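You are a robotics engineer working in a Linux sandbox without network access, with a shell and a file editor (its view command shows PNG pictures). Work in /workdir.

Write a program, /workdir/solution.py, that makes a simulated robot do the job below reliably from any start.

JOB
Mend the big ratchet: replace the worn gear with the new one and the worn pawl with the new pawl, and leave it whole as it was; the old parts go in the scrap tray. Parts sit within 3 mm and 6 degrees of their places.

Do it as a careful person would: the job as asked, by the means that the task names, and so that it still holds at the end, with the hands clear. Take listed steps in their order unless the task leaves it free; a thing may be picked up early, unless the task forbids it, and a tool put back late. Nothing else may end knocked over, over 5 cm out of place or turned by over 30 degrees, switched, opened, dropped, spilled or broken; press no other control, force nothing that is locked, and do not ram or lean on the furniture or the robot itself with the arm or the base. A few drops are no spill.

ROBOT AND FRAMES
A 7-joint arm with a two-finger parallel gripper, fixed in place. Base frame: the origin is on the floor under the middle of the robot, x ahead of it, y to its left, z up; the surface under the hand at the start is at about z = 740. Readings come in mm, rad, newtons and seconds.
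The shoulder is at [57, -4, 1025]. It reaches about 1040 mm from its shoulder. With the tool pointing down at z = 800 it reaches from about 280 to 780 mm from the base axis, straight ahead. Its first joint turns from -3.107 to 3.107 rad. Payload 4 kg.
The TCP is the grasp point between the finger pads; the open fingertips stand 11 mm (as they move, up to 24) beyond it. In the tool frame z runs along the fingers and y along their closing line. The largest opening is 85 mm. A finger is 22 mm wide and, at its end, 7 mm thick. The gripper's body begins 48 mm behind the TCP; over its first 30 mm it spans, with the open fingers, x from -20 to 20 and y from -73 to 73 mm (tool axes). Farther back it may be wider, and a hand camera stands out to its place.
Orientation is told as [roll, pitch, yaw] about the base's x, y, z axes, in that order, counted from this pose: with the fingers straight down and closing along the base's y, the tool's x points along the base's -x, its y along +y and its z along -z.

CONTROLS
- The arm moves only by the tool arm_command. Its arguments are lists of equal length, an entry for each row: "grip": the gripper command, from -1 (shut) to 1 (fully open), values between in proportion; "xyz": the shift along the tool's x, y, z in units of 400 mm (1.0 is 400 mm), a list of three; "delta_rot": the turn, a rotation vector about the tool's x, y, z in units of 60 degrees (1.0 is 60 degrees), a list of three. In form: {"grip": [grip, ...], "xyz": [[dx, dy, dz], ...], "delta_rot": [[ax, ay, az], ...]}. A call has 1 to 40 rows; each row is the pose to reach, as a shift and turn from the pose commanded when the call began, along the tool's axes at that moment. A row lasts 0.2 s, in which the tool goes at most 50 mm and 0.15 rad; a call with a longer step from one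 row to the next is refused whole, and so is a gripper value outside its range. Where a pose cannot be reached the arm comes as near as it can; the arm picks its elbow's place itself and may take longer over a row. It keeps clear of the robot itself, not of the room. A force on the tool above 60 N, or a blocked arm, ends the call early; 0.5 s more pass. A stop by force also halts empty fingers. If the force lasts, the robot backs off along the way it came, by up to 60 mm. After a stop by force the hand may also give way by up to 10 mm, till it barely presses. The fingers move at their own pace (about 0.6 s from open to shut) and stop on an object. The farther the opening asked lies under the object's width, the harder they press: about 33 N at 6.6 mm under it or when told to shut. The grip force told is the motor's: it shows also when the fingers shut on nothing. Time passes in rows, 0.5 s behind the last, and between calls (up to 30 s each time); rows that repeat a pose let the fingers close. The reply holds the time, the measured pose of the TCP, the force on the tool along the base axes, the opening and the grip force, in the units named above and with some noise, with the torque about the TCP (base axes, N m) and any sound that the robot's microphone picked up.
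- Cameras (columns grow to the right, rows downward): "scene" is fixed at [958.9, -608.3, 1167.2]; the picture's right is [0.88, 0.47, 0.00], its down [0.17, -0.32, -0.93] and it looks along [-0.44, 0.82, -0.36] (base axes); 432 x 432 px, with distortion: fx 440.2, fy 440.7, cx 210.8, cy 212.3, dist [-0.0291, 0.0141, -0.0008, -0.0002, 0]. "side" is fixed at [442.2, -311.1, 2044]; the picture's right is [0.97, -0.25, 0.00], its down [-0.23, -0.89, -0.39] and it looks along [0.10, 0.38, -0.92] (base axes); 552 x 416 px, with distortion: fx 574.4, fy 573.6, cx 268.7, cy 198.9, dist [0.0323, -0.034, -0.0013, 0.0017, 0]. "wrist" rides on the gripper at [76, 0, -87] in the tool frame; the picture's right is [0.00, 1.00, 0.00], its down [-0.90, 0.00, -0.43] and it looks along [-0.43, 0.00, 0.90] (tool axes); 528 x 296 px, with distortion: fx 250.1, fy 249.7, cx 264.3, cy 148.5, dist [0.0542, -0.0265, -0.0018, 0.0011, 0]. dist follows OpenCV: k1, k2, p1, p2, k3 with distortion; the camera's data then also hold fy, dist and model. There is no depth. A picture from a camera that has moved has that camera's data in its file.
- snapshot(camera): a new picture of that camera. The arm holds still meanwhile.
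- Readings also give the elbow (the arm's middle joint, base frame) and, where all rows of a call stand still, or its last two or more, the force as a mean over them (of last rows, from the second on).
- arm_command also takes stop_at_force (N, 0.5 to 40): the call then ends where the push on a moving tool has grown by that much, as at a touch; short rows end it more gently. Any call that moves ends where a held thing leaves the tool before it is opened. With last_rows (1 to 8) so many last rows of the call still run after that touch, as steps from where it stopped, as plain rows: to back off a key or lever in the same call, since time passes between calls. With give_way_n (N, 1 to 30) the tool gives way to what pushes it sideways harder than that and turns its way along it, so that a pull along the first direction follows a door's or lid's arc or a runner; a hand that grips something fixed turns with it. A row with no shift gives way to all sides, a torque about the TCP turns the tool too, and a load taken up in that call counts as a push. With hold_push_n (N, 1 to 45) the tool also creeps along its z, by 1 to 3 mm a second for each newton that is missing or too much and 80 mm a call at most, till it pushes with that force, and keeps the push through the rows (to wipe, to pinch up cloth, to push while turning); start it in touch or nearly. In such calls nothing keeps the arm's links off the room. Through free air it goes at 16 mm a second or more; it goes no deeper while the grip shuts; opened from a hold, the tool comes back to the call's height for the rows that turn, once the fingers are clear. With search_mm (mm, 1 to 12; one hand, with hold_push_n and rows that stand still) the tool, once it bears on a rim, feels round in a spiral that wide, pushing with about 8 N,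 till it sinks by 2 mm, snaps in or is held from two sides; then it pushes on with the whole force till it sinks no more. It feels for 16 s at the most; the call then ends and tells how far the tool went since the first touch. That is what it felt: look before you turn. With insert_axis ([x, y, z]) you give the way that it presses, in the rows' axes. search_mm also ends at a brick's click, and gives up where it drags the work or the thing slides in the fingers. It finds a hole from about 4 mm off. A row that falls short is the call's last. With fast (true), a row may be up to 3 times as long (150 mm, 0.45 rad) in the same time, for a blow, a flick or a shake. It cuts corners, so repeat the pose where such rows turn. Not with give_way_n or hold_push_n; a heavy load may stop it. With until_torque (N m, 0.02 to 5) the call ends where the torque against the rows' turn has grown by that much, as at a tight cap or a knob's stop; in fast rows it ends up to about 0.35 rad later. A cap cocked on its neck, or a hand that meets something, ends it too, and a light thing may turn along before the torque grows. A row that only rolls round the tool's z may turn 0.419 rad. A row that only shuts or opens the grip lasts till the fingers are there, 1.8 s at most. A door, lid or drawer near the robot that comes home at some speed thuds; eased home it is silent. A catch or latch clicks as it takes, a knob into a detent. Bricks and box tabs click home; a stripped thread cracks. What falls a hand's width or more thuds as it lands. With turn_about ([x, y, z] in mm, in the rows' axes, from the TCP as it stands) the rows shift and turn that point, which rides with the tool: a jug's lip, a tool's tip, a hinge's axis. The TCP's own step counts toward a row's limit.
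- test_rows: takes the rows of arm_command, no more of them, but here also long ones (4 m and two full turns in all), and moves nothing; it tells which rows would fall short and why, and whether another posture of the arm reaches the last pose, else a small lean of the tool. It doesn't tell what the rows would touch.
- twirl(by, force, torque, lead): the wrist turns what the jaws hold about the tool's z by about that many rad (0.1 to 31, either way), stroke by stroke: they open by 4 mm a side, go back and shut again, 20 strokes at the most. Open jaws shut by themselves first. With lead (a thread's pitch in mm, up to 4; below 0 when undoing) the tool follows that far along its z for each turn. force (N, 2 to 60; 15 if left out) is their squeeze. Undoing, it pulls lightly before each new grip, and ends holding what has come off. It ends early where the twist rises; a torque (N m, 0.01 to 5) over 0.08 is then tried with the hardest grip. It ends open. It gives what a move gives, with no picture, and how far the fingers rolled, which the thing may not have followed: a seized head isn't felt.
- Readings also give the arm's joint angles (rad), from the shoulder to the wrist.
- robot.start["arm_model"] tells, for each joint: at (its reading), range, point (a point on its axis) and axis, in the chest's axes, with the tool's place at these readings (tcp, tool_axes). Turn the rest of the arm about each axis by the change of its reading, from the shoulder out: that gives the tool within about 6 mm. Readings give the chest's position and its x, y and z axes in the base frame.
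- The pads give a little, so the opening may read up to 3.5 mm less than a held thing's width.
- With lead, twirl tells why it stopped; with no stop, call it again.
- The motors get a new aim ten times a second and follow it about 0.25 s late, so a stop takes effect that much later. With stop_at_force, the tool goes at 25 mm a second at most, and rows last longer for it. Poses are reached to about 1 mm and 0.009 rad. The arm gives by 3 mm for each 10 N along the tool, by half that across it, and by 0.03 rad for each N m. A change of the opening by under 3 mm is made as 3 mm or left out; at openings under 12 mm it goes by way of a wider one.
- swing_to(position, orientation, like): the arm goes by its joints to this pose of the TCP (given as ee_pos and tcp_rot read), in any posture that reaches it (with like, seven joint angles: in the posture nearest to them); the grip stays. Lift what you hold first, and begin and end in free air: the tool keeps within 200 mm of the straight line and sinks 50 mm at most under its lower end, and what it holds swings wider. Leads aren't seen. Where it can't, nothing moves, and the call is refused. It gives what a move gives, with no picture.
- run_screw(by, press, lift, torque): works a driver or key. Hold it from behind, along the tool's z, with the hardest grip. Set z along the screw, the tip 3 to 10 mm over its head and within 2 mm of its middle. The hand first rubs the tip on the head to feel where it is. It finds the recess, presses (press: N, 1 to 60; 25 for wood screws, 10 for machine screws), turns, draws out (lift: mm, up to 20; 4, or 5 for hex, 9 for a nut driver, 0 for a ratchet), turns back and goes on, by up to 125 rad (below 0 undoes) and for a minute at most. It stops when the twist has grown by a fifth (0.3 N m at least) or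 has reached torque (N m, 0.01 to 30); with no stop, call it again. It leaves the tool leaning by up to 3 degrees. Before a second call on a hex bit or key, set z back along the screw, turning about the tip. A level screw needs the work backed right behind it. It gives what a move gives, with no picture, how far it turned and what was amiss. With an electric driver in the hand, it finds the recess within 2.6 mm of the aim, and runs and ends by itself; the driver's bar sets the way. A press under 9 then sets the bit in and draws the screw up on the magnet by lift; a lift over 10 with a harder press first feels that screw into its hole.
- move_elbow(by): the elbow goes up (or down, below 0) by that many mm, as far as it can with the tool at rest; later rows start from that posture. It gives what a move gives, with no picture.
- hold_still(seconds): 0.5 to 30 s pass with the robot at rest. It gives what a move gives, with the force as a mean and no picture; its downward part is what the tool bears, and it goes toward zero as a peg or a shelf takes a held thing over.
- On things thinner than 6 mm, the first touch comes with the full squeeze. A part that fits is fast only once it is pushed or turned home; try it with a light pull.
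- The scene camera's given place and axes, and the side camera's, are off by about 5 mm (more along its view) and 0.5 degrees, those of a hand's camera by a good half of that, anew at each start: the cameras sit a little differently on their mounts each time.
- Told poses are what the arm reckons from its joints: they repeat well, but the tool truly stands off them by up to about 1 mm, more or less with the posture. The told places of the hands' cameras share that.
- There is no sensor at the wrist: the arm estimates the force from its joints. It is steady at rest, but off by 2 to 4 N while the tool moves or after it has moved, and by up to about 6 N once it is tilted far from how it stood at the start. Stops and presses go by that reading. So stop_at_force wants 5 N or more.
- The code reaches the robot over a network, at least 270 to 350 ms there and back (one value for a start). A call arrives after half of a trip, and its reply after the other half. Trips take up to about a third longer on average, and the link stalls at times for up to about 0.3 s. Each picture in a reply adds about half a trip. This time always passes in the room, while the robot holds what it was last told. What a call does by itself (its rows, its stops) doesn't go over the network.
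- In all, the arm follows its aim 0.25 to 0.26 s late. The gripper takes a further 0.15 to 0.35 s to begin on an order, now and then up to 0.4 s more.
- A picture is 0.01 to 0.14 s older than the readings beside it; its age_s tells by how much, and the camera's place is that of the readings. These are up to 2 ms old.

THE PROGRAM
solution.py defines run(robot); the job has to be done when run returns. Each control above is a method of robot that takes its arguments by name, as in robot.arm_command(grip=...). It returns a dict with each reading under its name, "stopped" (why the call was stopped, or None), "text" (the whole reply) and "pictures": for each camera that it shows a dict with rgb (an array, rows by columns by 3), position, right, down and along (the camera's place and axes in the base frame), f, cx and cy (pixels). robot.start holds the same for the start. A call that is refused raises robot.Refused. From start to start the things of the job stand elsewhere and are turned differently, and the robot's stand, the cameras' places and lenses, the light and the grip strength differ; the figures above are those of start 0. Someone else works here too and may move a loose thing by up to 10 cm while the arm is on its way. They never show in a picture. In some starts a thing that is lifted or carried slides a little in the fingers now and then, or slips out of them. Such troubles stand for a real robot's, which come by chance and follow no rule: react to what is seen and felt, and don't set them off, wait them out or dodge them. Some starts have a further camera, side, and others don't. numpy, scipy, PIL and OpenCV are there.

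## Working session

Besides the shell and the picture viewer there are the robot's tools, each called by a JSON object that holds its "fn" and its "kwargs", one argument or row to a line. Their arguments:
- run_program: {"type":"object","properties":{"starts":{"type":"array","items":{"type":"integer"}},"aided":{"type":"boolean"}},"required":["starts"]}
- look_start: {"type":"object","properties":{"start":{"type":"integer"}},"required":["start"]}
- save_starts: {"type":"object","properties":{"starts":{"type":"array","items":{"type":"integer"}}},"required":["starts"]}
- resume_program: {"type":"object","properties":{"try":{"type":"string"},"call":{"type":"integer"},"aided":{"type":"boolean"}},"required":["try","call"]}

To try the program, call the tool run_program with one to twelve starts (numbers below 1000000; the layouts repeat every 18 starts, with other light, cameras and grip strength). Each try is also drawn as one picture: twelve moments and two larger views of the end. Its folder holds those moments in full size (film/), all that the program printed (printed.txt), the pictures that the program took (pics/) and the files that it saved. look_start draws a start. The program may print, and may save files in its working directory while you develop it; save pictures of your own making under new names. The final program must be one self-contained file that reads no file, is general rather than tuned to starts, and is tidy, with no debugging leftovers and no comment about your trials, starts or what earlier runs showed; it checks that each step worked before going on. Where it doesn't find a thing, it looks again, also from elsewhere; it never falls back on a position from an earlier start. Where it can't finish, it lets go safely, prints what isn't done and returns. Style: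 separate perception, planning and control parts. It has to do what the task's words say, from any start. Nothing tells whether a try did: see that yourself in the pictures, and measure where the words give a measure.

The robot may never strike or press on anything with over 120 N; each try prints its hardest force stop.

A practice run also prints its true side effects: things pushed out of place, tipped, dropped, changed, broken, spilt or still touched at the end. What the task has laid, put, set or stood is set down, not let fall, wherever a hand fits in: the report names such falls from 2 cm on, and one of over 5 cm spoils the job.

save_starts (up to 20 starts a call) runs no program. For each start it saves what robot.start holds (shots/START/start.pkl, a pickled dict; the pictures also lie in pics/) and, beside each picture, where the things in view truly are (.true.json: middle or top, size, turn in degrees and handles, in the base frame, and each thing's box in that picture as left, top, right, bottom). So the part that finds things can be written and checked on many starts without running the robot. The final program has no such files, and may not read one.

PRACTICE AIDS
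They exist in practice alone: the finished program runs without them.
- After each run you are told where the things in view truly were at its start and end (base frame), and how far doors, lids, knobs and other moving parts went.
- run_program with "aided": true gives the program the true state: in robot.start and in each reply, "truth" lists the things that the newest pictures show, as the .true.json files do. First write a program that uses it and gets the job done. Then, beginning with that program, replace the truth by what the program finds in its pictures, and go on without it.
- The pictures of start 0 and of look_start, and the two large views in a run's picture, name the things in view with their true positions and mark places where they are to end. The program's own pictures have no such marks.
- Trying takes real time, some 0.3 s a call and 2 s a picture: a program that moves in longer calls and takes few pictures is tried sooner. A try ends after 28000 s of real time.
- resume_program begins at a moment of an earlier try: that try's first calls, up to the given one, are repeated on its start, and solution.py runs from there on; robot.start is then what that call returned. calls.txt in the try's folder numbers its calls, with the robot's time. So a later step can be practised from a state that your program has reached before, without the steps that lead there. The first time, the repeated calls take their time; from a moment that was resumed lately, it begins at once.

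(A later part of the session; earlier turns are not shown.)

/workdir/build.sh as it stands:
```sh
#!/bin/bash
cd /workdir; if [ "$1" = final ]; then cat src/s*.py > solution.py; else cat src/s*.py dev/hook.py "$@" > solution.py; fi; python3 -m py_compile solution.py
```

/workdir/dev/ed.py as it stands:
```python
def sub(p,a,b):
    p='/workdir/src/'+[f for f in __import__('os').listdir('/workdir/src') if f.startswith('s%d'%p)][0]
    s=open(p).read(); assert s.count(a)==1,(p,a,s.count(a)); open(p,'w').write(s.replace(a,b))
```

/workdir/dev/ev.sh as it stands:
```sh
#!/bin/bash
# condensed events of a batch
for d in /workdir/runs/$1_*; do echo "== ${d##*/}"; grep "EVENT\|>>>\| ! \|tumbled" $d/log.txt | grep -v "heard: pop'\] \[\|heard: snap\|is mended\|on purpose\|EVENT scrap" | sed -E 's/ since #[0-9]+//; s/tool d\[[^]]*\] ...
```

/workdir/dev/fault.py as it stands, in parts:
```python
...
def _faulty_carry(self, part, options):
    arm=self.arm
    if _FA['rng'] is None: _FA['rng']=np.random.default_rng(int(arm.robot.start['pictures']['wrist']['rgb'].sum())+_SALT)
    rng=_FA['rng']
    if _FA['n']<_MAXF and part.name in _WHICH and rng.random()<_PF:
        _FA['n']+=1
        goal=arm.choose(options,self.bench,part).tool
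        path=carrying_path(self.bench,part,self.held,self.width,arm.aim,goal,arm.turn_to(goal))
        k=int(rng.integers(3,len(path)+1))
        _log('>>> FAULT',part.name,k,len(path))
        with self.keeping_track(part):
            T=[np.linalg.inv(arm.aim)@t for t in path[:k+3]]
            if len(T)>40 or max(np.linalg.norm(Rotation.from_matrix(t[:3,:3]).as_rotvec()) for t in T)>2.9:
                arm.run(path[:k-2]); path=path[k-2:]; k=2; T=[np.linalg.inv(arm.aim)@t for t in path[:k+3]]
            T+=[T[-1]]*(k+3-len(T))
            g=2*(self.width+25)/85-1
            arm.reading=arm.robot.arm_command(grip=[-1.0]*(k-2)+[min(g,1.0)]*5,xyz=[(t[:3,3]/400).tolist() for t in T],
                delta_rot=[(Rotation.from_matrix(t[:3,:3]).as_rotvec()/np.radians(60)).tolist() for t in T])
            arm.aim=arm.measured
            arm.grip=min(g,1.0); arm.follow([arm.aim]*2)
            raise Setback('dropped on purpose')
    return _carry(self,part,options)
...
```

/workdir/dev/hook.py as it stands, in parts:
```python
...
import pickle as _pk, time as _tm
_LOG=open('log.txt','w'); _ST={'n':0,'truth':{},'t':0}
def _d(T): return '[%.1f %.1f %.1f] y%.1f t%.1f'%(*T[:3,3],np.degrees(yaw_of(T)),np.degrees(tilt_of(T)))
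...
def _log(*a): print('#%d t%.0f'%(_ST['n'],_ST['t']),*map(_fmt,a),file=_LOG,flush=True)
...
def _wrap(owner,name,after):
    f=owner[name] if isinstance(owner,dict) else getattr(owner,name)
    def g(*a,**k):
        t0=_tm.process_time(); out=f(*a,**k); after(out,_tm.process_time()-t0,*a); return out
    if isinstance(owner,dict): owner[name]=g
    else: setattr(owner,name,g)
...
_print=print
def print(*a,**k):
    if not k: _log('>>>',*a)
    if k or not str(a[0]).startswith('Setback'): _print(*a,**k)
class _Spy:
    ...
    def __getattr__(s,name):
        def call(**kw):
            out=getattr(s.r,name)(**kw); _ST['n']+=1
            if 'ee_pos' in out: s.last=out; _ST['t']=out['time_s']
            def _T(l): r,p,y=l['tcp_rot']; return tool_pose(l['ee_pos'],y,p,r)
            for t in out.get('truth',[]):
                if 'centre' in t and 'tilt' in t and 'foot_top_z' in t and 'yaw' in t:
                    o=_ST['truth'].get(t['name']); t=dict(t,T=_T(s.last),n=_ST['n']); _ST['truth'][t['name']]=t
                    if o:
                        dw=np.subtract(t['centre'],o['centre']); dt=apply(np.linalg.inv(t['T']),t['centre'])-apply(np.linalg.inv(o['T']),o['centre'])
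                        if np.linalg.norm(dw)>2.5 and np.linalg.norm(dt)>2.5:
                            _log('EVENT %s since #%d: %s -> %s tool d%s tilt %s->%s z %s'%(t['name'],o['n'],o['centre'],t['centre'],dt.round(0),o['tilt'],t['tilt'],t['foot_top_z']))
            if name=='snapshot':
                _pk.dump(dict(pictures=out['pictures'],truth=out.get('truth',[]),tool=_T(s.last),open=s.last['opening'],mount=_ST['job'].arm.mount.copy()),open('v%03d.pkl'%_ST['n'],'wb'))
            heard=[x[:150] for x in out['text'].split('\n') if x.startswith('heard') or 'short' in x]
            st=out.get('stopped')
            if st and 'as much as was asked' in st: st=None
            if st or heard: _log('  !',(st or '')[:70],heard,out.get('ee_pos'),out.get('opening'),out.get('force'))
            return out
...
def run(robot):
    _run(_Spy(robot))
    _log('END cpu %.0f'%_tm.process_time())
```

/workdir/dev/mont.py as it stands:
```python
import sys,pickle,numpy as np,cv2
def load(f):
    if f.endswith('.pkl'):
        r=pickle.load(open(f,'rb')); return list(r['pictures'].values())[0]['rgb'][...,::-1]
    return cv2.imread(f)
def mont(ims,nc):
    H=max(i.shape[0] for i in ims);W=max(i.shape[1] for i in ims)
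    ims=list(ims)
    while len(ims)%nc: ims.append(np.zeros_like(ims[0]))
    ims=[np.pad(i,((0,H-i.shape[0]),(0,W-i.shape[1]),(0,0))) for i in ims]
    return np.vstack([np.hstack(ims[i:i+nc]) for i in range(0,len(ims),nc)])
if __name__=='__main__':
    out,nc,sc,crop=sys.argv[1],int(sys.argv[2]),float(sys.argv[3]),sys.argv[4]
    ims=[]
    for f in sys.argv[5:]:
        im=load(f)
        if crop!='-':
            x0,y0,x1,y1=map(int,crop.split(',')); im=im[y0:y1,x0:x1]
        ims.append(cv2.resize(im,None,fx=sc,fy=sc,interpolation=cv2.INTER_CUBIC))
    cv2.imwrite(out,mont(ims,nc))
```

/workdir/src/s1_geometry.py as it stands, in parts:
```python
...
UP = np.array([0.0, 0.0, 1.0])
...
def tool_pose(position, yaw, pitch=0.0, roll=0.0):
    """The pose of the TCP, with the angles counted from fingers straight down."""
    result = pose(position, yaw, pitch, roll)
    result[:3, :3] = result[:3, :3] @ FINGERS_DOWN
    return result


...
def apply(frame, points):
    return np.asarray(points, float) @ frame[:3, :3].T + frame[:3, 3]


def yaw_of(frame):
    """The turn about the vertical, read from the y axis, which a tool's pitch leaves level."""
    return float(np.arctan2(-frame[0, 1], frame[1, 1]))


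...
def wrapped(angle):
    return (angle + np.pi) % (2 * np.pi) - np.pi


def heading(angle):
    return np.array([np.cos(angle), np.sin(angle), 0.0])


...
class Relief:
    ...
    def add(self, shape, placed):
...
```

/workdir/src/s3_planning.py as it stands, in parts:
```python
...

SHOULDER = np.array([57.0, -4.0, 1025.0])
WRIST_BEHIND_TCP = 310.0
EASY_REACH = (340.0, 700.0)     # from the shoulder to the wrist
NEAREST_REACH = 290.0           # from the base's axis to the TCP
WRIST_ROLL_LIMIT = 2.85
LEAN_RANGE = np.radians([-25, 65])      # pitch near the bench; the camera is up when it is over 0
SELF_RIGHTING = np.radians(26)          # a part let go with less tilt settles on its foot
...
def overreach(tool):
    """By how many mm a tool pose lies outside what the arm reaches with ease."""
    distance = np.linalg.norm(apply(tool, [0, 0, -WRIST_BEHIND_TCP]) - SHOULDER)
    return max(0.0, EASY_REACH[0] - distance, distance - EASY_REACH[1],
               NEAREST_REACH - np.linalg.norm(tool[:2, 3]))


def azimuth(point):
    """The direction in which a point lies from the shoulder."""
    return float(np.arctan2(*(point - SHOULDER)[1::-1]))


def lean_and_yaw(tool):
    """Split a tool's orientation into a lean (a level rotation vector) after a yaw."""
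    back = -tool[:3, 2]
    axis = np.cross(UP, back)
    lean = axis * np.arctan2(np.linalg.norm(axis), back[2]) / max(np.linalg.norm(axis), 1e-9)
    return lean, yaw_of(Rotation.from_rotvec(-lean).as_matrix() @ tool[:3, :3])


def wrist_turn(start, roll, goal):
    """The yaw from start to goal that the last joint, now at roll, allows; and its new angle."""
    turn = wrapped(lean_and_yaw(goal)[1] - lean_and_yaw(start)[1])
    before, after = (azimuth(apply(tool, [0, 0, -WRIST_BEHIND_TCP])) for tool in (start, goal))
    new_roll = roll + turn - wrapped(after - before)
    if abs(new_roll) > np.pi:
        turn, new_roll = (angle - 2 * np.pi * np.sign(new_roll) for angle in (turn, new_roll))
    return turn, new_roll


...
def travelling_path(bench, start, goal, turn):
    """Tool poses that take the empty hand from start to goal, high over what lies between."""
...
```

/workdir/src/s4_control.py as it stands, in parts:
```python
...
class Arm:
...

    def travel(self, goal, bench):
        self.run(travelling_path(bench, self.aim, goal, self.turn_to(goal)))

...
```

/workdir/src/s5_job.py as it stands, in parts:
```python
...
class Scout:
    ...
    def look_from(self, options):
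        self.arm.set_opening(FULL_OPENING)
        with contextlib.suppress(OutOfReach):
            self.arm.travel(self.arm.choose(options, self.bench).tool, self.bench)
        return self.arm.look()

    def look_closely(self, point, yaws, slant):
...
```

```bash
cd /workdir; cat > /tmp/t.py <<'E'
exec(open('/workdir/dev/lib.py').read())
print({str(np.round(np.add(pickle.load(open('shots/%d/start.pkl'%s,'rb'))['arm_model']['point'][0],pickle.load(open('shots/%d/start.pkl'%s,'rb'))['chest position']))) for s in range(18)})
def jj(tool):
    w=apply(tool,[0,0,-310])-[60,0,1025]; d=np.linalg.norm(w)
    rise=np.arcsin(w[2]/d)+np.arccos(np.clip((420.8**2+d*d-314.4**2)/(2*420.8*d),-1,1))
    e=420.8*(np.cos(rise)*heading(np.arctan2(w[1],w[0]))+np.sin(rise)*UP)
    return np.pi/2-rise,np.arccos(tool[:3,2]@(w-e)/np.linalg.norm(w-e)),d
for d in sorted(glob.glob('runs/016_*'))+['runs/020_start44','runs/020_start47']:
    fs=sorted(glob.glob(d+'/v*.pkl')); J=np.array([jj(pickle.load(open(f,'rb'))['tool']) for f in fs])
    print(d[5:],'j2',J[:6,0],'min later %.2f'%J[6:,0].min(),'j6 %.2f..%.2f'%(J[:,1].min(),J[:,1].max()),'d',J[:3,2].round())
E
python3 /tmp/t.py; python3 - <<'E'
s=open('/workdir/dev/hook.py').read()
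s=s.replace("""            if 'ee_pos' in out: s.last=out; _ST['t']=out['time_s']
""","""            if 'ee_pos' in out:
                s.last=out; _ST['t']=out['time_s']; _print(_ST['n'],name,out['joint angles'],out['ee_pos'],out['tcp_rot'],out['elbow'],out['force'],out['opening'],file=_JL,flush=True)
""").replace("_LOG=open(","_JL=open('joints.txt','w'); _LOG=open(")
open('/workdir/dev/hook.py','w').write(s)
E
./build.sh
```

```text
{'[ 60.   0. 896.]', '[ 60.   0. 897.]', '[ 60.  -0. 897.]', '[ 60.  -0. 896.]'}
016_start0 j2 [0.25 0.17 0.58 0.57 0.54 0.6 ] min later 0.44 j6 0.55..1.68 d [550. 523. 653.]
016_start1 j2 [0.58 0.47 1.02 0.81 0.77 0.83] min later 0.65 j6 0.72..2.04 d [652. 620. 735.]
016_start10 j2 [0.34 0.09 0.49 0.52 0.48 0.52] min later 0.17 j6 0.59..1.63 d [576. 497. 626.]
016_start11 j2 [0.22 0.19 0.62 0.58 0.56 0.62] min later 0.41 j6 0.50..1.71 d [539. 531. 662.]
016_start2 j2 [0.27 0.16 0.58 0.56 0.54 0.6 ] min later 0.44 j6 0.54..1.69 d [555. 519. 653.]
016_start3 j2 [0.38 0.2  0.62 0.6  0.55 0.6 ] min later -0.04 j6 0.47..1.88 d [592. 532. 665.]
016_start4 j2 [0.25 0.17 0.58 0.57 0.54 0.6 ] min later 0.44 j6 0.49..1.68 d [548. 522. 653.]
016_start5 j2 [0.38 0.2  0.62 0.6  0.55 0.6 ] min later 0.47 j6 0.49..1.71 d [589. 531. 664.]
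016_start6 j2 [0.49 0.33 0.76 0.69 0.65 0.71] min later 0.46 j6 0.59..1.80 d [627. 574. 704.]
016_start7 j2 [0.37 0.23 0.67 0.62 0.59 0.64] min later 0.41 j6 0.53..1.74 d [586. 542. 676.]
016_start8 j2 [0.3  0.09 0.5  0.52 0.48 0.52] min later 0.42 j6 0.58..1.64 d [565. 500. 629.]
016_start9 j2 [0.66 0.1  0.51 0.52 0.49 0.54] min later 0.38 j6 0.57..1.73 d [674. 501. 631.]
020_start44 j2 [0.31 0.09 0.5  0.49 0.48 0.53] min later 0.42 j6 0.64..1.64 d [567. 498. 628.]
020_start47 j2 [0.25 0.19 0.61 0.58 0.56 0.62] min later 0.03 j6 0.44..2.06 d [548. 529. 660.]
```

{"fn": "run_program", "kwargs": {
  "starts": [44,8],
  "aided": true
}}

```text
start 44: the program ran to its end; ended at 336 s after 159 calls; force stops 0; side effects: none; picture: runs/021_start44/film.png
truly, at the start (base frame, mm): new pawl middle [478.0, 412.0, 761.0], turned -76.0 degrees; new gear middle [341.0, 213.0, 765.0], turned 43.0 degrees; ratchet cover middle [373.0, 270.0, 780.0], turned -45.0 degrees; worn gear middle [364.0, 279.0, 782.0], turned -45.0 degrees; worn pawl middle [386.0, 257.0, 778.0], turned -45.0 degrees; scrap tray top [247.0, 361.0, 744.0], turned -45.0 degrees
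truly, at the end (base frame, mm): new pawl middle [478.0, 412.0, 761.0], turned -76.0 degrees; new gear middle [341.0, 213.0, 765.0], turned 43.0 degrees; ratchet cover middle [373.0, 270.0, 780.0], turned -45.0 degrees; worn gear middle [365.0, 280.0, 782.0], turned -47.0 degrees; worn pawl middle [386.0, 257.0, 778.0], turned -45.0 degrees; scrap tray top [247.0, 361.0, 744.0], turned -45.0 degrees; scrap tray middle [247.0, 361.0, 756.0], turned -45.0 degrees; leaflet middle [735.0, 427.0, 873.0], turned -50.0 degrees
Not done: take the cover off; put the worn gear in the scrap tray; put the worn pawl in the scrap tray; measure the empty housing; fit the new pawl; fit the new gear; put the cover back on

start 8: the program ran to its end; ended at 449 s after 185 calls; force stops 0; side effects: none; picture: runs/021_start8/film.png
truly, at the start (base frame, mm): new pawl middle [478.0, 412.0, 761.0], turned -76.0 degrees; new gear middle [341.0, 213.0, 765.0], turned 43.0 degrees; ratchet cover middle [373.0, 270.0, 780.0], turned -45.0 degrees; worn gear middle [364.0, 279.0, 782.0], turned -45.0 degrees; worn pawl middle [386.0, 257.0, 778.0], turned -45.0 degrees; scrap tray top [247.0, 361.0, 744.0], turned -45.0 degrees
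truly, at the end (base frame, mm): new pawl middle [386.0, 258.0, 778.0], turned -45.0 degrees; new gear middle [364.0, 280.0, 782.0], turned -45.0 degrees; ratchet cover middle [373.0, 270.0, 780.0], turned -45.0 degrees; worn gear middle [229.0, 340.0, 769.0], turned -60.0 degrees; worn pawl middle [272.0, 382.0, 765.0], turned -60.0 degrees; scrap tray top [247.0, 361.0, 744.0], turned -45.0 degrees; scrap tray middle [247.0, 361.0, 756.0], turned -45.0 degrees; leaflet middle [735.0, 427.0, 873.0], turned -50.0 degrees
The ratchet is mended.
```

```bash
cd /workdir; for s in 44 8; do echo == $s; grep -v snapshot runs/021_start$s/joints.txt | head -24 | awk -F'] ' '{print $1"]",$2"]",$3"]",$4"]"}' | sed 's/arm_command//' | cut -c1-150; done; dev/ev.sh 021 | sed -n '/start8/,$p' | cut -c1-170; grep -v snapshot runs/021_start8/joints.txt | awk 'NR%8==0' | awk -F'] ' '{print $1"]",$2"]",$3"]"}' | sed 's/arm_command//'
```

```text
== 44
1  [2.155, -0.731, 1.403, 1.532, 0.728, 1.71, 2.456] [459.5, -23.8, 1080.9] [0.0, -0.002, -0.002] [222.1, -223.9, 1342.0]
2  [3.061, -0.634, 1.707, 1.426, 0.283, 1.532, 1.36] [289.8, 346.9, 1092.7] [0.0, 0.353, -0.487] [304.0, -7.0, 1368.0]
4  [2.768, -0.169, 1.902, 1.705, 0.218, 1.037, -0.164] [391.7, 306.5, 1091.9] [-0.002, 0.349, -2.395] [124.9, -11.0, 1441.0]
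6  [2.976, -0.848, 1.648, 1.141, 0.534, 1.682, 1.229] [450.5, 304.1, 1092.2] [0.002, 0.354, -0.825] [368.9, -39.0, 1307.8]
8  [3.058, -1.077, 1.625, 1.909, 1.105, 1.339, -2.32] [360.3, 291.5, 862.6] [-0.012, -0.026, 2.583] [426.8, -19.0, 1230.0]
9  [3.054, -1.063, 1.637, 1.915, 1.094, 1.325, -2.374] [359.4, 290.1, 862.6] [-0.013, -0.024, 2.524] [423.9, -18.9, 1234.8]
11  [3.009, -1.257, 1.473, 2.023, 1.243, 1.522, -1.121] [352.3, 253.8, 841.1] [0.0, -0.005, -2.365] [455.9, -42.1, 1161.2]
13  [2.997, -1.36, 1.401, 1.93, 1.311, 1.655, 0.531] [389.4, 252.9, 840.7] [-0.006, -0.002, -0.796] [466.9, -48.9, 1119.0]
15  [3.06, -1.213, 1.506, 1.927, 1.211, 1.508, 0.501] [363.9, 279.8, 854.1] [-0.004, -0.002, -0.796] [451.0, -21.1, 1177.9]
16  [3.06, -1.203, 1.592, 1.948, 1.232, 1.421, 0.508] [365.5, 279.2, 831.0] [-0.003, -0.002, -0.798] [450.0, -20.1, 1182.1]
17  [3.056, -1.154, 1.595, 1.937, 1.185, 1.407, 0.531] [363.8, 279.5, 845.0] [-0.002, -0.002, -0.798] [442.0, -20.9, 1201.0]
18  [3.056, -1.148, 1.592, 1.937, 1.18, 1.407, 0.539] [363.5, 279.5, 847.5] [-0.002, -0.002, -0.789] [441.0, -20.8, 1202.9]
19  [3.056, -1.148, 1.592, 1.937, 1.18, 1.407, 0.539] [363.6, 279.5, 847.6] [-0.002, -0.002, -0.789] [441.0, -20.8, 1202.9]
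20  [3.061, -1.248, 1.566, 1.96, 1.267, 1.456, 0.49] [364.3, 278.1, 824.5] [-0.002, -0.002, -0.789] [457.0, -20.0, 1165.1]
21  [3.061, -1.248, 1.567, 1.955, 1.267, 1.457, 0.494] [366.1, 278.8, 824.7] [-0.002, -0.002, -0.791] [457.0, -20.0, 1165.1]
22  [3.061, -1.248, 1.567, 1.955, 1.269, 1.456, 0.494] [365.9, 278.8, 824.7] [-0.002, -0.002, -0.789] [457.0, -20.0, 1165.1]
23  [3.063, -1.218, 1.595, 1.958, 1.251, 1.421, 0.501] [364.3, 279.4, 824.4] [-0.002, -0.002, -0.789] [453.1, -18.9, 1176.1]
24  [3.06, -1.288, 1.574, 1.979, 1.318, 1.45, 0.461] [365.4, 278.4, 808.7] [0.007, 0.003, -0.8] [461.9, -21.0, 1148.1]
25  [2.896, -1.21, 1.513, 1.951, 1.21, 1.489, 0.4] [398.1, 226.5, 850.1] [-0.003, 0.002, -1.042] [442.1, -84.1, 1178.9]
27  [2.997, -0.904, 1.754, 2.084, 1.023, 1.133, -1.223] [329.6, 245.0, 850.7] [0.003, -0.005, -2.616] [385.1, -34.0, 1290.2]
29  [3.058, -0.969, 1.765, 1.925, 1.033, 1.218, -2.407] [364.5, 278.9, 855.4] [0.004, -0.003, 2.417] [403.1, -16.0, 1268.0]
31  [3.058, -0.969, 1.765, 1.925, 1.033, 1.218, -2.407] [364.5, 278.8, 855.4] [0.004, -0.003, 2.417] [403.1, -16.0, 1268.0]
32  [3.06, -1.107, 1.691, 1.948, 1.162, 1.302, -2.543] [364.5, 279.2, 832.0] [0.005, -0.004, 2.379] [433.0, -18.0, 1218.8]
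33  [3.063, -1.292, 1.578, 1.972, 1.309, 1.456, -2.639] [364.7, 277.5, 807.6] [0.005, -0.004, 2.379] [461.9, -19.9, 1147.1]
== 8
1  [0.396, 0.396, 0.798, 1.353, -0.281, 1.506, -2.761] [510.1, -53.0, 1080.1] [0.0, 0.0, 0.0] [216.0, 56.9, 1410.9]
2  [0.419, 0.222, 0.178, 1.494, -0.15, 1.559, -0.59] [401.8, 137.1, 1085.8] [-0.021, -0.169, 2.784] [147.2, 32.9, 1435.2]
3  [0.463, 0.307, -0.356, 1.419, -0.209, 1.531, 1.625] [293.2, 328.2, 1091.7] [-0.085, 0.318, -0.74] [175.1, 50.8, 1426.9]
4  [0.457, 0.33, -0.415, 1.401, -0.208, 1.522, 1.827] [283.9, 344.9, 1092.4] [0.0, 0.349, -0.474] [182.9, 54.0, 1424.2]
6  [0.618, 0.094, -0.133, 1.67, 0.019, 1.028, -0.01] [394.2, 305.1, 1092.8] [0.002, 0.351, -2.398] [95.0, 18.1, 1444.0]
8  [0.276, 0.524, -0.326, 1.094, -0.182, 1.609, 1.745] [453.2, 302.3, 1093.3] [0.0, 0.348, -0.829] [261.8, 50.8, 1390.0]
10  [1.0, 0.503, 0.363, 1.881, -0.276, 0.803, -1.054] [363.5, 290.5, 862.4] [-0.009, -0.024, 2.571] [175.9, 169.1, 1392.0]
11  [1.068, 0.541, 0.419, 1.922, -0.318, 0.745, -1.272] [355.8, 289.9, 841.8] [0.002, -0.002, 2.335] [171.1, 189.0, 1384.2]
13  [0.728, 0.476, 0.03, 1.998, -0.016, 0.668, 0.075] [354.8, 251.6, 841.8] [0.003, -0.002, -2.377] [208.0, 124.9, 1399.0]
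15  [0.391, 0.56, -0.36, 1.894, 0.284, 0.737, 1.424] [392.4, 251.3, 841.6] [0.002, -0.002, -0.805] [266.9, 78.9, 1383.1]
17  [0.475, 0.522, -0.379, 1.881, 0.271, 0.791, 1.335] [364.5, 279.1, 860.4] [-0.002, -0.005, -0.806] [247.1, 90.0, 1391.1]
18  [0.494, 0.576, -0.356, 1.913, 0.304, 0.707, 1.306] [363.9, 279.5, 830.9] [-0.002, -0.005, -0.806] [263.1, 103.0, 1379.1]
19  [0.483, 0.55, -0.37, 1.901, 0.29, 0.745, 1.316] [363.6, 279.8, 845.0] [-0.002, -0.005, -0.806] [255.9, 95.9, 1384.9]
20  [0.466, 0.548, -0.384, 1.899, 0.284, 0.749, 1.34] [364.2, 279.5, 847.0] [0.0, 0.003, -0.792] [255.9, 91.9, 1385.0]
21  [0.466, 0.546, -0.384, 1.899, 0.284, 0.749, 1.34] [364.2, 279.6, 847.2] [0.0, 0.003, -0.791] [255.9, 91.9, 1385.0]
22  [0.482, 0.59, -0.363, 1.922, 0.312, 0.686, 1.316] [364.0, 279.5, 824.5] [0.0, 0.003, -0.791] [268.0, 103.1, 1376.0]
23  [0.504, 0.644, -0.333, 1.944, 0.346, 0.609, 1.288] [363.8, 279.6, 796.6] [0.0, 0.003, -0.791] [282.2, 115.9, 1363.1]
24  [0.504, 0.644, -0.333, 1.944, 0.346, 0.609, 1.288] [363.8, 279.5, 796.8] [0.0, 0.003, -0.791] [282.2, 115.9, 1363.1]
25  [0.543, 0.833, -0.279, 1.546, 0.288, 0.803, 1.162] [458.2, 342.4, 782.7] [0.0, 0.0, -1.044] [328.9, 155.1, 1309.0]
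26  [0.541, 0.833, -0.281, 1.546, 0.288, 0.803, 1.162] [458.3, 342.4, 783.1] [0.002, 0.0, -1.044] [328.1, 154.9, 1309.1]
27  [0.548, 0.869, -0.271, 1.555, 0.302, 0.757, 1.152] [458.5, 342.4, 761.1] [0.0, 0.0, -1.044] [336.1, 161.9, 1298.1]
28  [0.548, 0.869, -0.271, 1.555, 0.302, 0.757, 1.152] [458.6, 342.5, 761.1] [0.002, 0.0, -1.044] [336.1, 161.9, 1298.1]
29  [0.534, 0.803, -0.295, 1.538, 0.283, 0.841, 1.166] [458.3, 342.2, 801.5] [0.002, 0.0, -1.044] [322.1, 147.9, 1317.9]
31  [0.443, 0.529, -0.422, 1.887, 0.298, 0.789, 1.325] [364.0, 279.2, 859.9] [0.002, -0.003, -0.788] [252.1, 85.0, 1389.9]
== 021_start8
#72 EVENT new pawl: [478, 412, 762] -> [492, 373, 751] tilt 0->90
#72   ! stopped in row 10: the held thing left the tool [] [456.9, 375.2, 814.7] 0 [0.1, 0.9, -0.9]
#72 Setback: the held thing left the tool
#81 tumbled new pawl t94.1 e0.46 c0.96 ERR [-0.4  1.6 -0.6] TRUE y143 t90 6s
#142 EVENT ratchet cover: [466, 331, 744] -> [421, 327, 744] tilt 0->0
#142   ! stopped in row 12: the held thing left the tool [] [406.5, 307.9, 849.4] 19.2 [0.3, 1.2, 1.3]
#142 Setback: the held thing left the tool
#150 Setback: the cover had to be dragged into the open
11  [1.068, 0.541, 0.419, 1.922, -0.318, 0.745, -1.272] [355.8, 289.9, 841.8] [0.002, -0.002, 2.335]
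22  [0.482, 0.59, -0.363, 1.922, 0.312, 0.686, 1.316] [364.0, 279.5, 824.5] [0.0, 0.003, -0.791]
31  [0.443, 0.529, -0.422, 1.887, 0.298, 0.789, 1.325] [364.0, 279.2, 859.9] [0.002, -0.003, -0.788]
39  [0.888, 0.539, -0.3, 2.04, 0.274, 0.597, 0.719] [228.7, 340.1, 818.7] [0.003, 0.002, -1.047]
48  [0.414, 0.639, -0.358, 1.932, 0.368, 0.632, 1.346] [387.3, 256.3, 802.1] [0.002, -0.004, -0.789]
58  [0.38, 0.564, -0.379, 1.897, 0.298, 0.731, 1.422] [391.1, 252.4, 840.0] [0.002, 0.002, -0.79]
70  [0.675, 0.932, -0.199, 1.285, 0.202, 0.946, 0.906] [478.0, 411.1, 784.0] [0.0, -0.003, -1.321]
82  [0.559, 1.072, 0.239, 0.946, -0.541, 1.457, -0.901] [528.9, 352.8, 813.5] [0.077, -0.422, 2.487]
91  [1.84, 1.143, 0.668, 1.866, 1.278, 0.562, -2.754] [415.4, 436.6, 808.7] [-0.003, 1.134, 3.14]
102  [0.398, 1.114, -1.047, 1.299, 0.956, 1.251, 1.724] [434.7, 437.0, 812.4] [0.002, 0.002, 0.052]
110  [0.028, 0.747, -0.99, 1.876, 0.766, 0.953, 0.977] [387.2, 255.7, 850.0] [0.002, 0.001, -0.789]
121  [-0.117, 0.99, -1.241, 2.129, 1.187, 1.023, 2.094] [340.7, 213.4, 792.8] [-0.002, -0.002, 0.756]
129  [0.113, 0.721, -0.977, 1.876, 0.737, 0.955, 0.918] [363.8, 279.6, 856.8] [0.0, -0.002, -0.789]
140  [0.288, 1.005, -0.763, 1.539, 0.81, 0.934, 0.794] [458.9, 342.7, 760.9] [0.0, 0.002, -1.028]
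150  [0.182, 1.093, -1.114, 1.491, 1.018, 1.208, 2.21] [456.5, 352.5, 808.0] [0.002, 0.002, 0.522]
161  [0.337, 0.986, -0.796, 1.501, 0.791, 1.002, 0.791] [444.4, 367.9, 784.5] [-0.002, -0.003, -0.998]
169  [0.133, 0.737, -0.955, 1.885, 0.75, 0.939, 0.904] [361.9, 279.4, 846.0] [-0.009, -0.004, -0.789]
177  [0.148, 0.744, -0.927, 1.892, 0.764, 0.911, 0.895] [364.1, 280.3, 837.7] [-0.003, -0.007, -0.789]
185  [0.026, 0.593, -1.068, 1.758, 0.567, 1.14, 1.084] [368.7, 273.5, 938.8] [-0.002, 0.002, -0.787]
```

{"fn": "save_starts", "kwargs": {
  "starts": [26,62,80,98,116,18,19,20,22,23,25,27,28,29,30,39,43,45,46,48]
}}

```text
shots/26: start.pkl, pics/000_scene.true.json, pics/000_wrist.true.json, pics/000_side.true.json
shots/62: start.pkl, pics/000_scene.true.json, pics/000_wrist.true.json, pics/000_side.true.json
shots/80: start.pkl, pics/000_scene.true.json, pics/000_wrist.true.json, pics/000_side.true.json
shots/98: start.pkl, pics/000_scene.true.json, pics/000_wrist.true.json, pics/000_side.true.json
shots/116: start.pkl, pics/000_scene.true.json, pics/000_wrist.true.json, pics/000_side.true.json
shots/18: start.pkl, pics/000_scene.true.json, pics/000_wrist.true.json, pics/000_side.true.json
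shots/19: start.pkl, pics/000_scene.true.json, pics/000_wrist.true.json, pics/000_side.true.json
shots/20: start.pkl, pics/000_scene.true.json, pics/000_wrist.true.json, pics/000_side.true.json
shots/22: start.pkl, pics/000_scene.true.json, pics/000_wrist.true.json, pics/000_side.true.json
shots/23: start.pkl, pics/000_scene.true.json, pics/000_wrist.true.json, pics/000_side.true.json
shots/25: start.pkl, pics/000_scene.true.json, pics/000_wrist.true.json, pics/000_side.true.json
shots/27: start.pkl, pics/000_scene.true.json, pics/000_wrist.true.json, pics/000_side.true.json
shots/28: start.pkl, pics/000_scene.true.json, pics/000_wrist.true.json, pics/000_side.true.json
shots/29: start.pkl, pics/000_scene.true.json, pics/000_wrist.true.json, pics/000_side.true.json
shots/30: start.pkl, pics/000_scene.true.json, pics/000_wrist.true.json, pics/000_side.true.json
shots/39: start.pkl, pics/000_scene.true.json, pics/000_wrist.true.json, pics/000_side.true.json
shots/43: start.pkl, pics/000_scene.true.json, pics/000_wrist.true.json, pics/000_side.true.json
shots/45: start.pkl, pics/000_scene.true.json, pics/000_wrist.true.json, pics/000_side.true.json
shots/46: start.pkl, pics/000_scene.true.json, pics/000_wrist.true.json, pics/000_side.true.json
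shots/48: start.pkl, pics/000_scene.true.json, pics/000_wrist.true.json, pics/000_side.true.json
```

```bash
cd /workdir; python3 - <<'E'
import pickle,glob
for s in [26,62,80,98,116,18,19,20,22,23,25,27,28,29,30,39,43,45,46,48]:
    st=pickle.load(open('/workdir/shots/%d/start.pkl'%s,'rb'))
    print(s,s%18,st['joint angles'],st['ee_pos'],st['tcp_rot'],st['elbow'])
E
python3 dev/mont.py /tmp/a.png 3 1.2 - shots/26/pics/*scene.png shots/29/pics/*scene.png shots/27/pics/*scene.png
```

```text
26 8 [-0.644, 0.405, -1.094, 1.532, 0.361, 1.426, 2.674] [457.8, 42.8, 1061.1] [0.0, 0.0, 0.0] [182.9, -103.1, 1414.0]
62 8 [-0.609, 0.426, -1.281, 1.66, 0.417, 1.37, 2.409] [418.1, 106.4, 1041.1] [0.0, 0.0, -0.002] [192.3, -105.1, 1410.1]
80 8 [0.92, 0.286, -0.03, 1.546, 0.009, 1.309, 2.19] [307.2, 342.8, 1037.9] [0.002, 0.0, 0.0] [135.8, 90.9, 1427.9]
98 8 [0.003, 0.295, -0.614, 1.545, 0.173, 1.358, 2.508] [422.0, 181.1, 1053.0] [-0.002, 0.002, 0.002] [179.0, -6.0, 1428.1]
116 8 [0.412, 0.335, -0.321, 1.618, 0.11, 1.208, 2.386] [396.6, 255.9, 1002.3] [0.0, 0.0, 0.0] [187.0, 48.9, 1423.1]
18 0 [1.023, 0.232, -0.021, 1.737, 0.005, 1.173, 2.098] [254.5, 334.3, 1003.0] [0.0, 0.0, 0.0] [114.9, 80.1, 1434.0]
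19 1 [0.253, 0.485, 0.716, 1.37, -0.316, 1.4, -2.683] [536.3, -88.0, 1030.2] [0.0, 0.0, 0.0] [256.0, 43.0, 1395.0]
20 2 [1.098, 0.316, -0.017, 1.562, 0.005, 1.264, 2.025] [249.7, 386.0, 1020.3] [0.0, 0.0, 0.0] [124.0, 114.0, 1424.9]
22 4 [-0.592, 0.401, -1.04, 1.51, 0.347, 1.428, 2.677] [463.7, 49.1, 1062.4] [0.002, 0.0, -0.001] [188.1, -95.8, 1414.1]
23 5 [1.052, 0.272, 0.021, 1.382, -0.005, 1.487, 2.108] [275.4, 368.3, 1094.1] [0.0, 0.0, 0.0] [120.9, 96.1, 1430.1]
25 7 [0.813, 0.264, -0.005, 1.527, 0.0, 1.349, 2.323] [343.7, 305.0, 1052.8] [0.002, 0.0, 0.002] [138.9, 76.0, 1431.1]
27 9 [0.976, 0.262, -0.026, 1.422, 0.007, 1.456, 2.14] [288.3, 354.3, 1086.2] [0.002, -0.002, 0.002] [125.0, 87.1, 1430.8]
28 10 [-0.787, 0.656, -1.588, 1.463, 0.665, 1.665, 2.409] [459.5, 25.6, 1086.4] [-0.002, -0.005, -0.002] [229.0, -186.9, 1362.0]
29 11 [1.731, 0.168, -0.017, 1.511, 0.003, 1.464, 1.393] [-8.1, 375.9, 1096.3] [-0.001, 0.0, 0.0] [54.0, 69.9, 1440.0]
30 12 [2.171, -0.752, 1.358, 1.492, 0.749, 1.772, 2.44] [459.4, -24.4, 1094.5] [0.002, 0.0, 0.002] [228.0, -228.1, 1335.9]
39 3 [1.134, 0.34, 0.023, 1.628, -0.009, 1.173, 2.032] [247.1, 387.8, 989.8] [0.0, 0.0, 0.0] [124.0, 125.0, 1420.9]
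43 7 [1.288, 0.239, -0.003, 1.55, 0.002, 1.353, 1.85] [170.6, 390.8, 1055.8] [-0.002, 0.0, 0.002] [93.1, 94.1, 1434.2]
45 9 [0.948, 0.321, -0.012, 1.649, 0.002, 1.171, 2.18] [301.4, 347.2, 992.3] [0.002, 0.002, 0.0] [142.1, 105.1, 1424.1]
46 10 [1.211, 0.344, -0.028, 1.578, 0.01, 1.22, 1.902] [204.4, 411.7, 1003.5] [0.0, 0.0, 0.002] [115.1, 130.8, 1421.1]
48 12 [1.326, 0.347, -0.051, 1.513, 0.019, 1.279, 1.761] [150.5, 435.3, 1021.4] [0.002, -0.002, 0.0] [99.9, 137.1, 1420.9]
```

View /tmp/a.png

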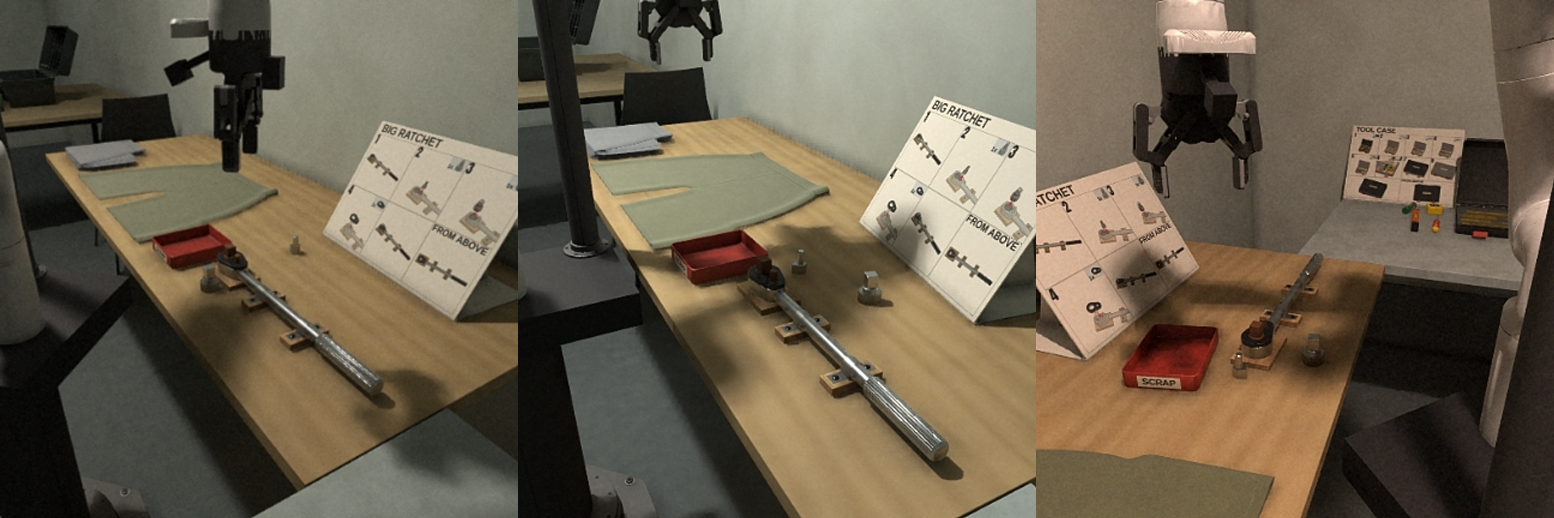

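```bash
cd /workdir; python3 - <<'E'
exec(open('/workdir/dev/ed.py').read())
sub(3,"""SHOULDER = np.array([57.0, -4.0, 1025.0])
WRIST_BEHIND_TCP = 310.0
EASY_REACH = (340.0, 700.0)     # from the shoulder to the wrist
""","""SHOULDER = np.array([57.0, -4.0, 1025.0])
UPPER_ARM, FOREARM, WRIST_BEHIND_TCP = 421.0, 314.0, 310.0
EASY_REACH = (340.0, 700.0)     # from the shoulder to the wrist
EASY_BEND = (0.25, 1.9)         # of the wrist
STEEPEST_UPPER_ARM = 1.5        # beyond it the arm folds back over its shoulder
""")
sub(3,"""    \"\"\"By how many mm a tool pose lies outside what the arm reaches with ease.\"\"\"
    distance = np.linalg.norm(apply(tool, [0, 0, -WRIST_BEHIND_TCP]) - SHOULDER)
    return max(0.0, EASY_REACH[0] - distance, distance - EASY_REACH[1],
               NEAREST_REACH - np.linalg.norm(tool[:2, 3]))
""","""    \"\"\"By about how many mm a tool pose lies outside what the arm reaches with its elbow up.\"\"\"
    wrist = wrist_of(tool)
    distance = np.linalg.norm(wrist - SHOULDER)
    cosine = (UPPER_ARM ** 2 + distance ** 2 - FOREARM ** 2) / (2 * UPPER_ARM * distance)
    rise = np.arcsin((wrist - SHOULDER)[2] / distance) + np.arccos(min(cosine, 1.0))
    elbow = SHOULDER + UPPER_ARM * (np.cos(rise) * heading(azimuth(wrist)) + np.sin(rise) * UP)
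    bend = np.arccos(np.clip(tool[:3, 2] @ (wrist - elbow) / FOREARM, -1.0, 1.0))
    return max(0.0, EASY_REACH[0] - distance, distance - EASY_REACH[1],
               NEAREST_REACH - np.linalg.norm(tool[:2, 3]),
               FOREARM * max(rise - STEEPEST_UPPER_ARM, EASY_BEND[0] - bend, bend - EASY_BEND[1]))


def wrist_of(tool):
    return apply(tool, [0, 0, -WRIST_BEHIND_TCP])
""")
sub(3,"""    before, after = (azimuth(apply(tool, [0, 0, -WRIST_BEHIND_TCP])) for tool in (start, goal))
    new_roll = roll + turn - wrapped(after - before)
""","""    new_roll = roll + turn - wrapped(azimuth(wrist_of(goal)) - azimuth(wrist_of(start)))
""")
sub(3,"""def lean_and_yaw(tool):""","""def is_contorted(joints):
    \"\"\"Whether the arm is so far from having its elbow up that a joint may run into its end.\"\"\"
    return joints[1] < 0 or abs(joints[2]) > 1.5 or abs(joints[4]) > 2.2


def rest_posture(tool, bench):
    \"\"\"A pose high over the bench near a tool pose, and about the joint angles for it.\"\"\"
    ahead = azimuth(tool[:3, 3])
    position = np.r_[(SHOULDER + 400 * heading(ahead))[:2], bench.height + 370]
    return tool_pose(position, ahead - np.pi / 2), [ahead, 0.4, 0.0, 1.3, 0.0, 1.4, np.pi / 2]


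def lean_and_yaw(tool):""")
sub(4,"""    def travel(self, goal, bench):
        self.run(""","""    def straighten(self, bench):
        \"\"\"Rise into free air, and swing into a posture with the elbow up.\"\"\"
        rest, joints = rest_posture(self.aim, bench)
        with contextlib.suppress(OutOfReach):
            self.run(travelling_path(bench, self.aim, rest, 0.0))
        with contextlib.suppress(self.robot.Refused):
            self.reading = self.robot.swing_to(position=rest[:3, 3].tolist(),
                                               orientation=[0.0, 0.0, yaw_of(rest)], like=joints)
            self.aim = self.measured if self.reading["stopped"] else rest

    def travel(self, goal, bench):
        if is_contorted(self.reading["joint angles"]):
            self.straighten(bench)
        self.run(""")
sub(4,"""        with contextlib.suppress(OutOfReach):
            self.run(travelling_path(bench, self.aim, rest, 0.0))
""","""        with contextlib.suppress(OutOfReach):
            above = tool_pose(rest[:3, 3], lean_and_yaw(self.aim)[1])
            self.run(travelling_path(bench, self.aim, above, 0.0))
""")
E
cat >> dev/hook.py <<'E'
_wrap(Arm,'straighten',lambda out,dt,s,b:_log('>>> straightened',s.reading['joint angles'],s.reading['text'][:100].replace('\n',' ')))
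E
./build.sh; grep -n "standing\|cands" runs/020_start34/log.txt | sed -n 3,14p | cut -c1-200; ls runs/020_start34/v0*.pkl | xargs -n1 basename | tr '\n' ' '; echo; ls runs/020_start42/v[01]*.pkl | xargs -n1 basename | tr '\n' ' ';echo; ls runs/020_start37/v[01]*.pkl | xargs -n1 basename | tr '\n' ' '; echo; ls runs/020_start36/v[02]*.pkl | xargs -n1 basename | tr '\n' ' '
```

```text
10:#26 t73 standing cover 1 [502.2 194.2 743.6] y-30.0 t0.0 e0.13 c0.00 ERR [  5.5 102.7   3.6] TRUE y6.0 t0
11:#28 t77 cands cover [655.0 605.1 739.6] y-112.9 t0.0 e0.61 c0.91 | [356.8 154.3 739.6] y-26.4 t0.0 e0.32 c0.46 | [672.6 141.8 774.6] y148.2 t0.0 e0.18 c0.21 | ERR [ 1.419e+02  5.081e+02 -4.000e-01]
13:#30 t86 standing cover 1 [684.9 582.9 739.6] y174.6 t0.0 e0.20 c0.16 ERR [ 1.639e+02  4.991e+02 -4.000e-01] TRUE y6.0 t0
14:#32 t92 standing cover 1 [372.9 128.6 739.6] y109.0 t0.0 e0.18 c0.92 ERR [-139.3   55.9   -0.4] TRUE y6.0 t0
15:#34 t97 standing cover 1 [673.1 136.4 774.6] y140.6 t0.0 e0.15 c0.44 ERR [155.1  59.7  34.6] TRUE y6.0 t0
16:#36 t102 standing cover 2 [670.7 147.6 774.6] y139.0 t0.0 e0.17 c0.32 ERR [152.9  71.1  34.6] TRUE y6.0 t0
18:#43 t124 standing cover 1 [539.3 244.8 783.6] y-40.5 t0.0 e0.42 c0.52 ERR [ 41.2 151.3  43.6] TRUE y6.0 t0
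19:#45 t129 standing cover 2 [540.9 243.1 783.6] y-40.0 t0.0 e0.42 c0.53 ERR [ 42.9 149.7  43.6] TRUE y6.0 t0
21:#52 t153 cands cover [629.4 128.5 774.6] y125.9 t0.0 e0.22 c0.25 | [621.8 198.6 782.6] y-38.0 t0.0 e0.21 c0.16 | ERR [113.8  54.   34.6] TRUE y6.0 t0
22:#54 t157 standing cover 1 [601.8 158.7 774.6] y-51.1 t0.0 e0.20 c0.35 ERR [102.   63.6  34.6] TRUE y6.0 t0
23:#56 t162 standing cover 2 [598.5 158.4 774.6] y-40.8 t0.0 e0.14 c0.42 ERR [100.4  64.9  34.6] TRUE y6.0 t0
25:#63 t185 standing cover 1 [626.1 192.6 774.6] y-40.2 t0.0 e0.23 c0.34 ERR [128.   99.3  34.6] TRUE y6.0 t0
v004.pkl v006.pkl v008.pkl v010.pkl v012.pkl v014.pkl v026.pkl v028.pkl v030.pkl v032.pkl v034.pkl v036.pkl v038.pkl v041.pkl v043.pkl v045.pkl v047.pkl v050.pkl v052.pkl v054.pkl v056.pkl v058.pkl v061.pkl v063.pkl v065.pkl v067.pkl v070.pkl v072.pkl v074.pkl v076.pkl v078.pkl v081.pkl v083.pkl v085.pkl v087.pkl v089.pkl v092.pkl v094.pkl v096.pkl v098.pkl 
v003.pkl v005.pkl v007.pkl v010.pkl v012.pkl v014.pkl v028.pkl v030.pkl v032.pkl v035.pkl v037.pkl v039.pkl v041.pkl v043.pkl v046.pkl v048.pkl v050.pkl v052.pkl v055.pkl v057.pkl v059.pkl v062.pkl v070.pkl v072.pkl v074.pkl v082.pkl v084.pkl v086.pkl v089.pkl v091.pkl v100.pkl v102.pkl v104.pkl v112.pkl v114.pkl v116.pkl v119.pkl v121.pkl v123.pkl v125.pkl v127.pkl v129.pkl v131.pkl v133.pkl v135.pkl v138.pkl v140.pkl v142.pkl v144.pkl v147.pkl v149.pkl v151.pkl v153.pkl v156.pkl v158.pkl v160.pkl v162.pkl v164.pkl v166.pkl v169.pkl v171.pkl v173.pkl v175.pkl v177.pkl v180.pkl v182.pkl v184.pkl v186.pkl v188.pkl v190.pkl v193.pkl v195.pkl v197.pkl v199.pkl 
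v003.pkl v005.pkl v007.pkl v009.pkl v011.pkl v013.pkl v027.pkl v040.pkl v051.pkl v053.pkl v055.pkl v057.pkl v060.pkl v066.pkl v068.pkl v070.pkl v072.pkl v075.pkl v077.pkl v083.pkl v085.pkl v087.pkl v089.pkl v092.pkl v099.pkl v102.pkl v105.pkl v108.pkl v112.pkl v115.pkl v125.pkl v127.pkl v129.pkl v131.pkl v135.pkl v142.pkl v145.pkl v148.pkl v151.pkl v155.pkl v158.pkl v161.pkl v164.pkl v167.pkl v171.pkl v174.pkl v185.pkl v188.pkl v191.pkl v194.pkl v198.pkl 
v003.pkl v005.pkl v007.pkl v009.pkl v011.pkl v013.pkl v025.pkl v027.pkl v037.pkl v039.pkl v041.pkl v043.pkl v046.pkl v052.pkl v055.pkl v058.pkl v061.pkl v065.pkl v069.pkl v088.pkl v207.pkl v209.pkl v212.pkl v240.pkl v242.pkl v244.pkl v273.pkl v275.pkl v277.pkl 
```

{"fn": "run_program", "kwargs": {
  "starts": [44,30,28],
  "aided": true
}}

```text
start 44: the program ran to its end; ended at 284 s after 119 calls; force stops 0; side effects: none; picture: runs/023_start44/film.png
truly, at the start (base frame, mm): new pawl middle [478.0, 412.0, 761.0], turned -76.0 degrees; new gear middle [341.0, 213.0, 765.0], turned 43.0 degrees; ratchet cover middle [373.0, 270.0, 780.0], turned -45.0 degrees; worn gear middle [364.0, 279.0, 782.0], turned -45.0 degrees; worn pawl middle [386.0, 257.0, 778.0], turned -45.0 degrees; scrap tray top [247.0, 361.0, 744.0], turned -45.0 degrees
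truly, at the end (base frame, mm): new pawl middle [387.0, 257.0, 778.0], turned -46.0 degrees; new gear middle [364.0, 280.0, 782.0], turned -45.0 degrees; ratchet cover middle [373.0, 270.0, 780.0], turned -45.0 degrees; worn gear middle [228.0, 340.0, 769.0], turned -60.0 degrees; worn pawl middle [271.0, 382.0, 765.0], turned -60.0 degrees; scrap tray top [247.0, 361.0, 744.0], turned -45.0 degrees; scrap tray middle [247.0, 361.0, 756.0], turned -45.0 degrees; leaflet middle [735.0, 427.0, 873.0], turned -50.0 degrees
The ratchet is mended.

start 30: the program ran to its end; ended at 306 s after 126 calls; force stops 0; side effects: none; picture: runs/023_start30/film.png
truly, at the start (base frame, mm): new pawl middle [473.0, 317.0, 761.0], turned -16.0 degrees; new gear middle [478.0, 412.0, 765.0], turned -122.0 degrees; ratchet cover middle [409.0, 235.0, 780.0], turned -45.0 degrees; worn gear middle [399.0, 244.0, 782.0], turned -45.0 degrees; worn pawl middle [422.0, 222.0, 778.0], turned -45.0 degrees; scrap tray top [283.0, 325.0, 744.0], turned -45.0 degrees
truly, at the end (base frame, mm): new pawl middle [422.0, 222.0, 778.0], turned -45.0 degrees; new gear middle [399.0, 245.0, 782.0], turned -45.0 degrees; ratchet cover middle [409.0, 235.0, 780.0], turned -45.0 degrees; worn gear middle [265.0, 303.0, 769.0], turned -30.0 degrees; worn pawl middle [305.0, 347.0, 765.0], turned -30.0 degrees; scrap tray top [283.0, 325.0, 744.0], turned -45.0 degrees; scrap tray middle [283.0, 325.0, 756.0], turned -45.0 degrees; leaflet middle [723.0, 411.0, 873.0], turned -44.0 degrees
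The ratchet is mended.

start 28: the program ran to its end; ended at 300 s after 124 calls; force stops 0; side effects: none; picture: runs/023_start28/film.png
truly, at the start (base frame, mm): new pawl middle [414.0, 377.0, 761.0], turned -177.0 degrees; new gear middle [520.0, 405.0, 765.0], turned 80.0 degrees; ratchet cover middle [373.0, 270.0, 780.0], turned -45.0 degrees; worn gear middle [364.0, 279.0, 782.0], turned -45.0 degrees; worn pawl middle [386.0, 257.0, 778.0], turned -45.0 degrees; scrap tray top [247.0, 361.0, 744.0], turned -45.0 degrees
truly, at the end (base frame, mm): new pawl middle [387.0, 257.0, 778.0], turned -45.0 degrees; new gear middle [365.0, 280.0, 782.0], turned 45.0 degrees; ratchet cover middle [373.0, 270.0, 780.0], turned -45.0 degrees; worn gear middle [229.0, 338.0, 769.0], turned -60.0 degrees; worn pawl middle [272.0, 381.0, 765.0], turned -60.0 degrees; scrap tray top [247.0, 361.0, 744.0], turned -45.0 degrees; scrap tray middle [247.0, 361.0, 756.0], turned -45.0 degrees; leaflet middle [708.0, 494.0, 873.0], turned -47.0 degrees
The ratchet is mended.
```

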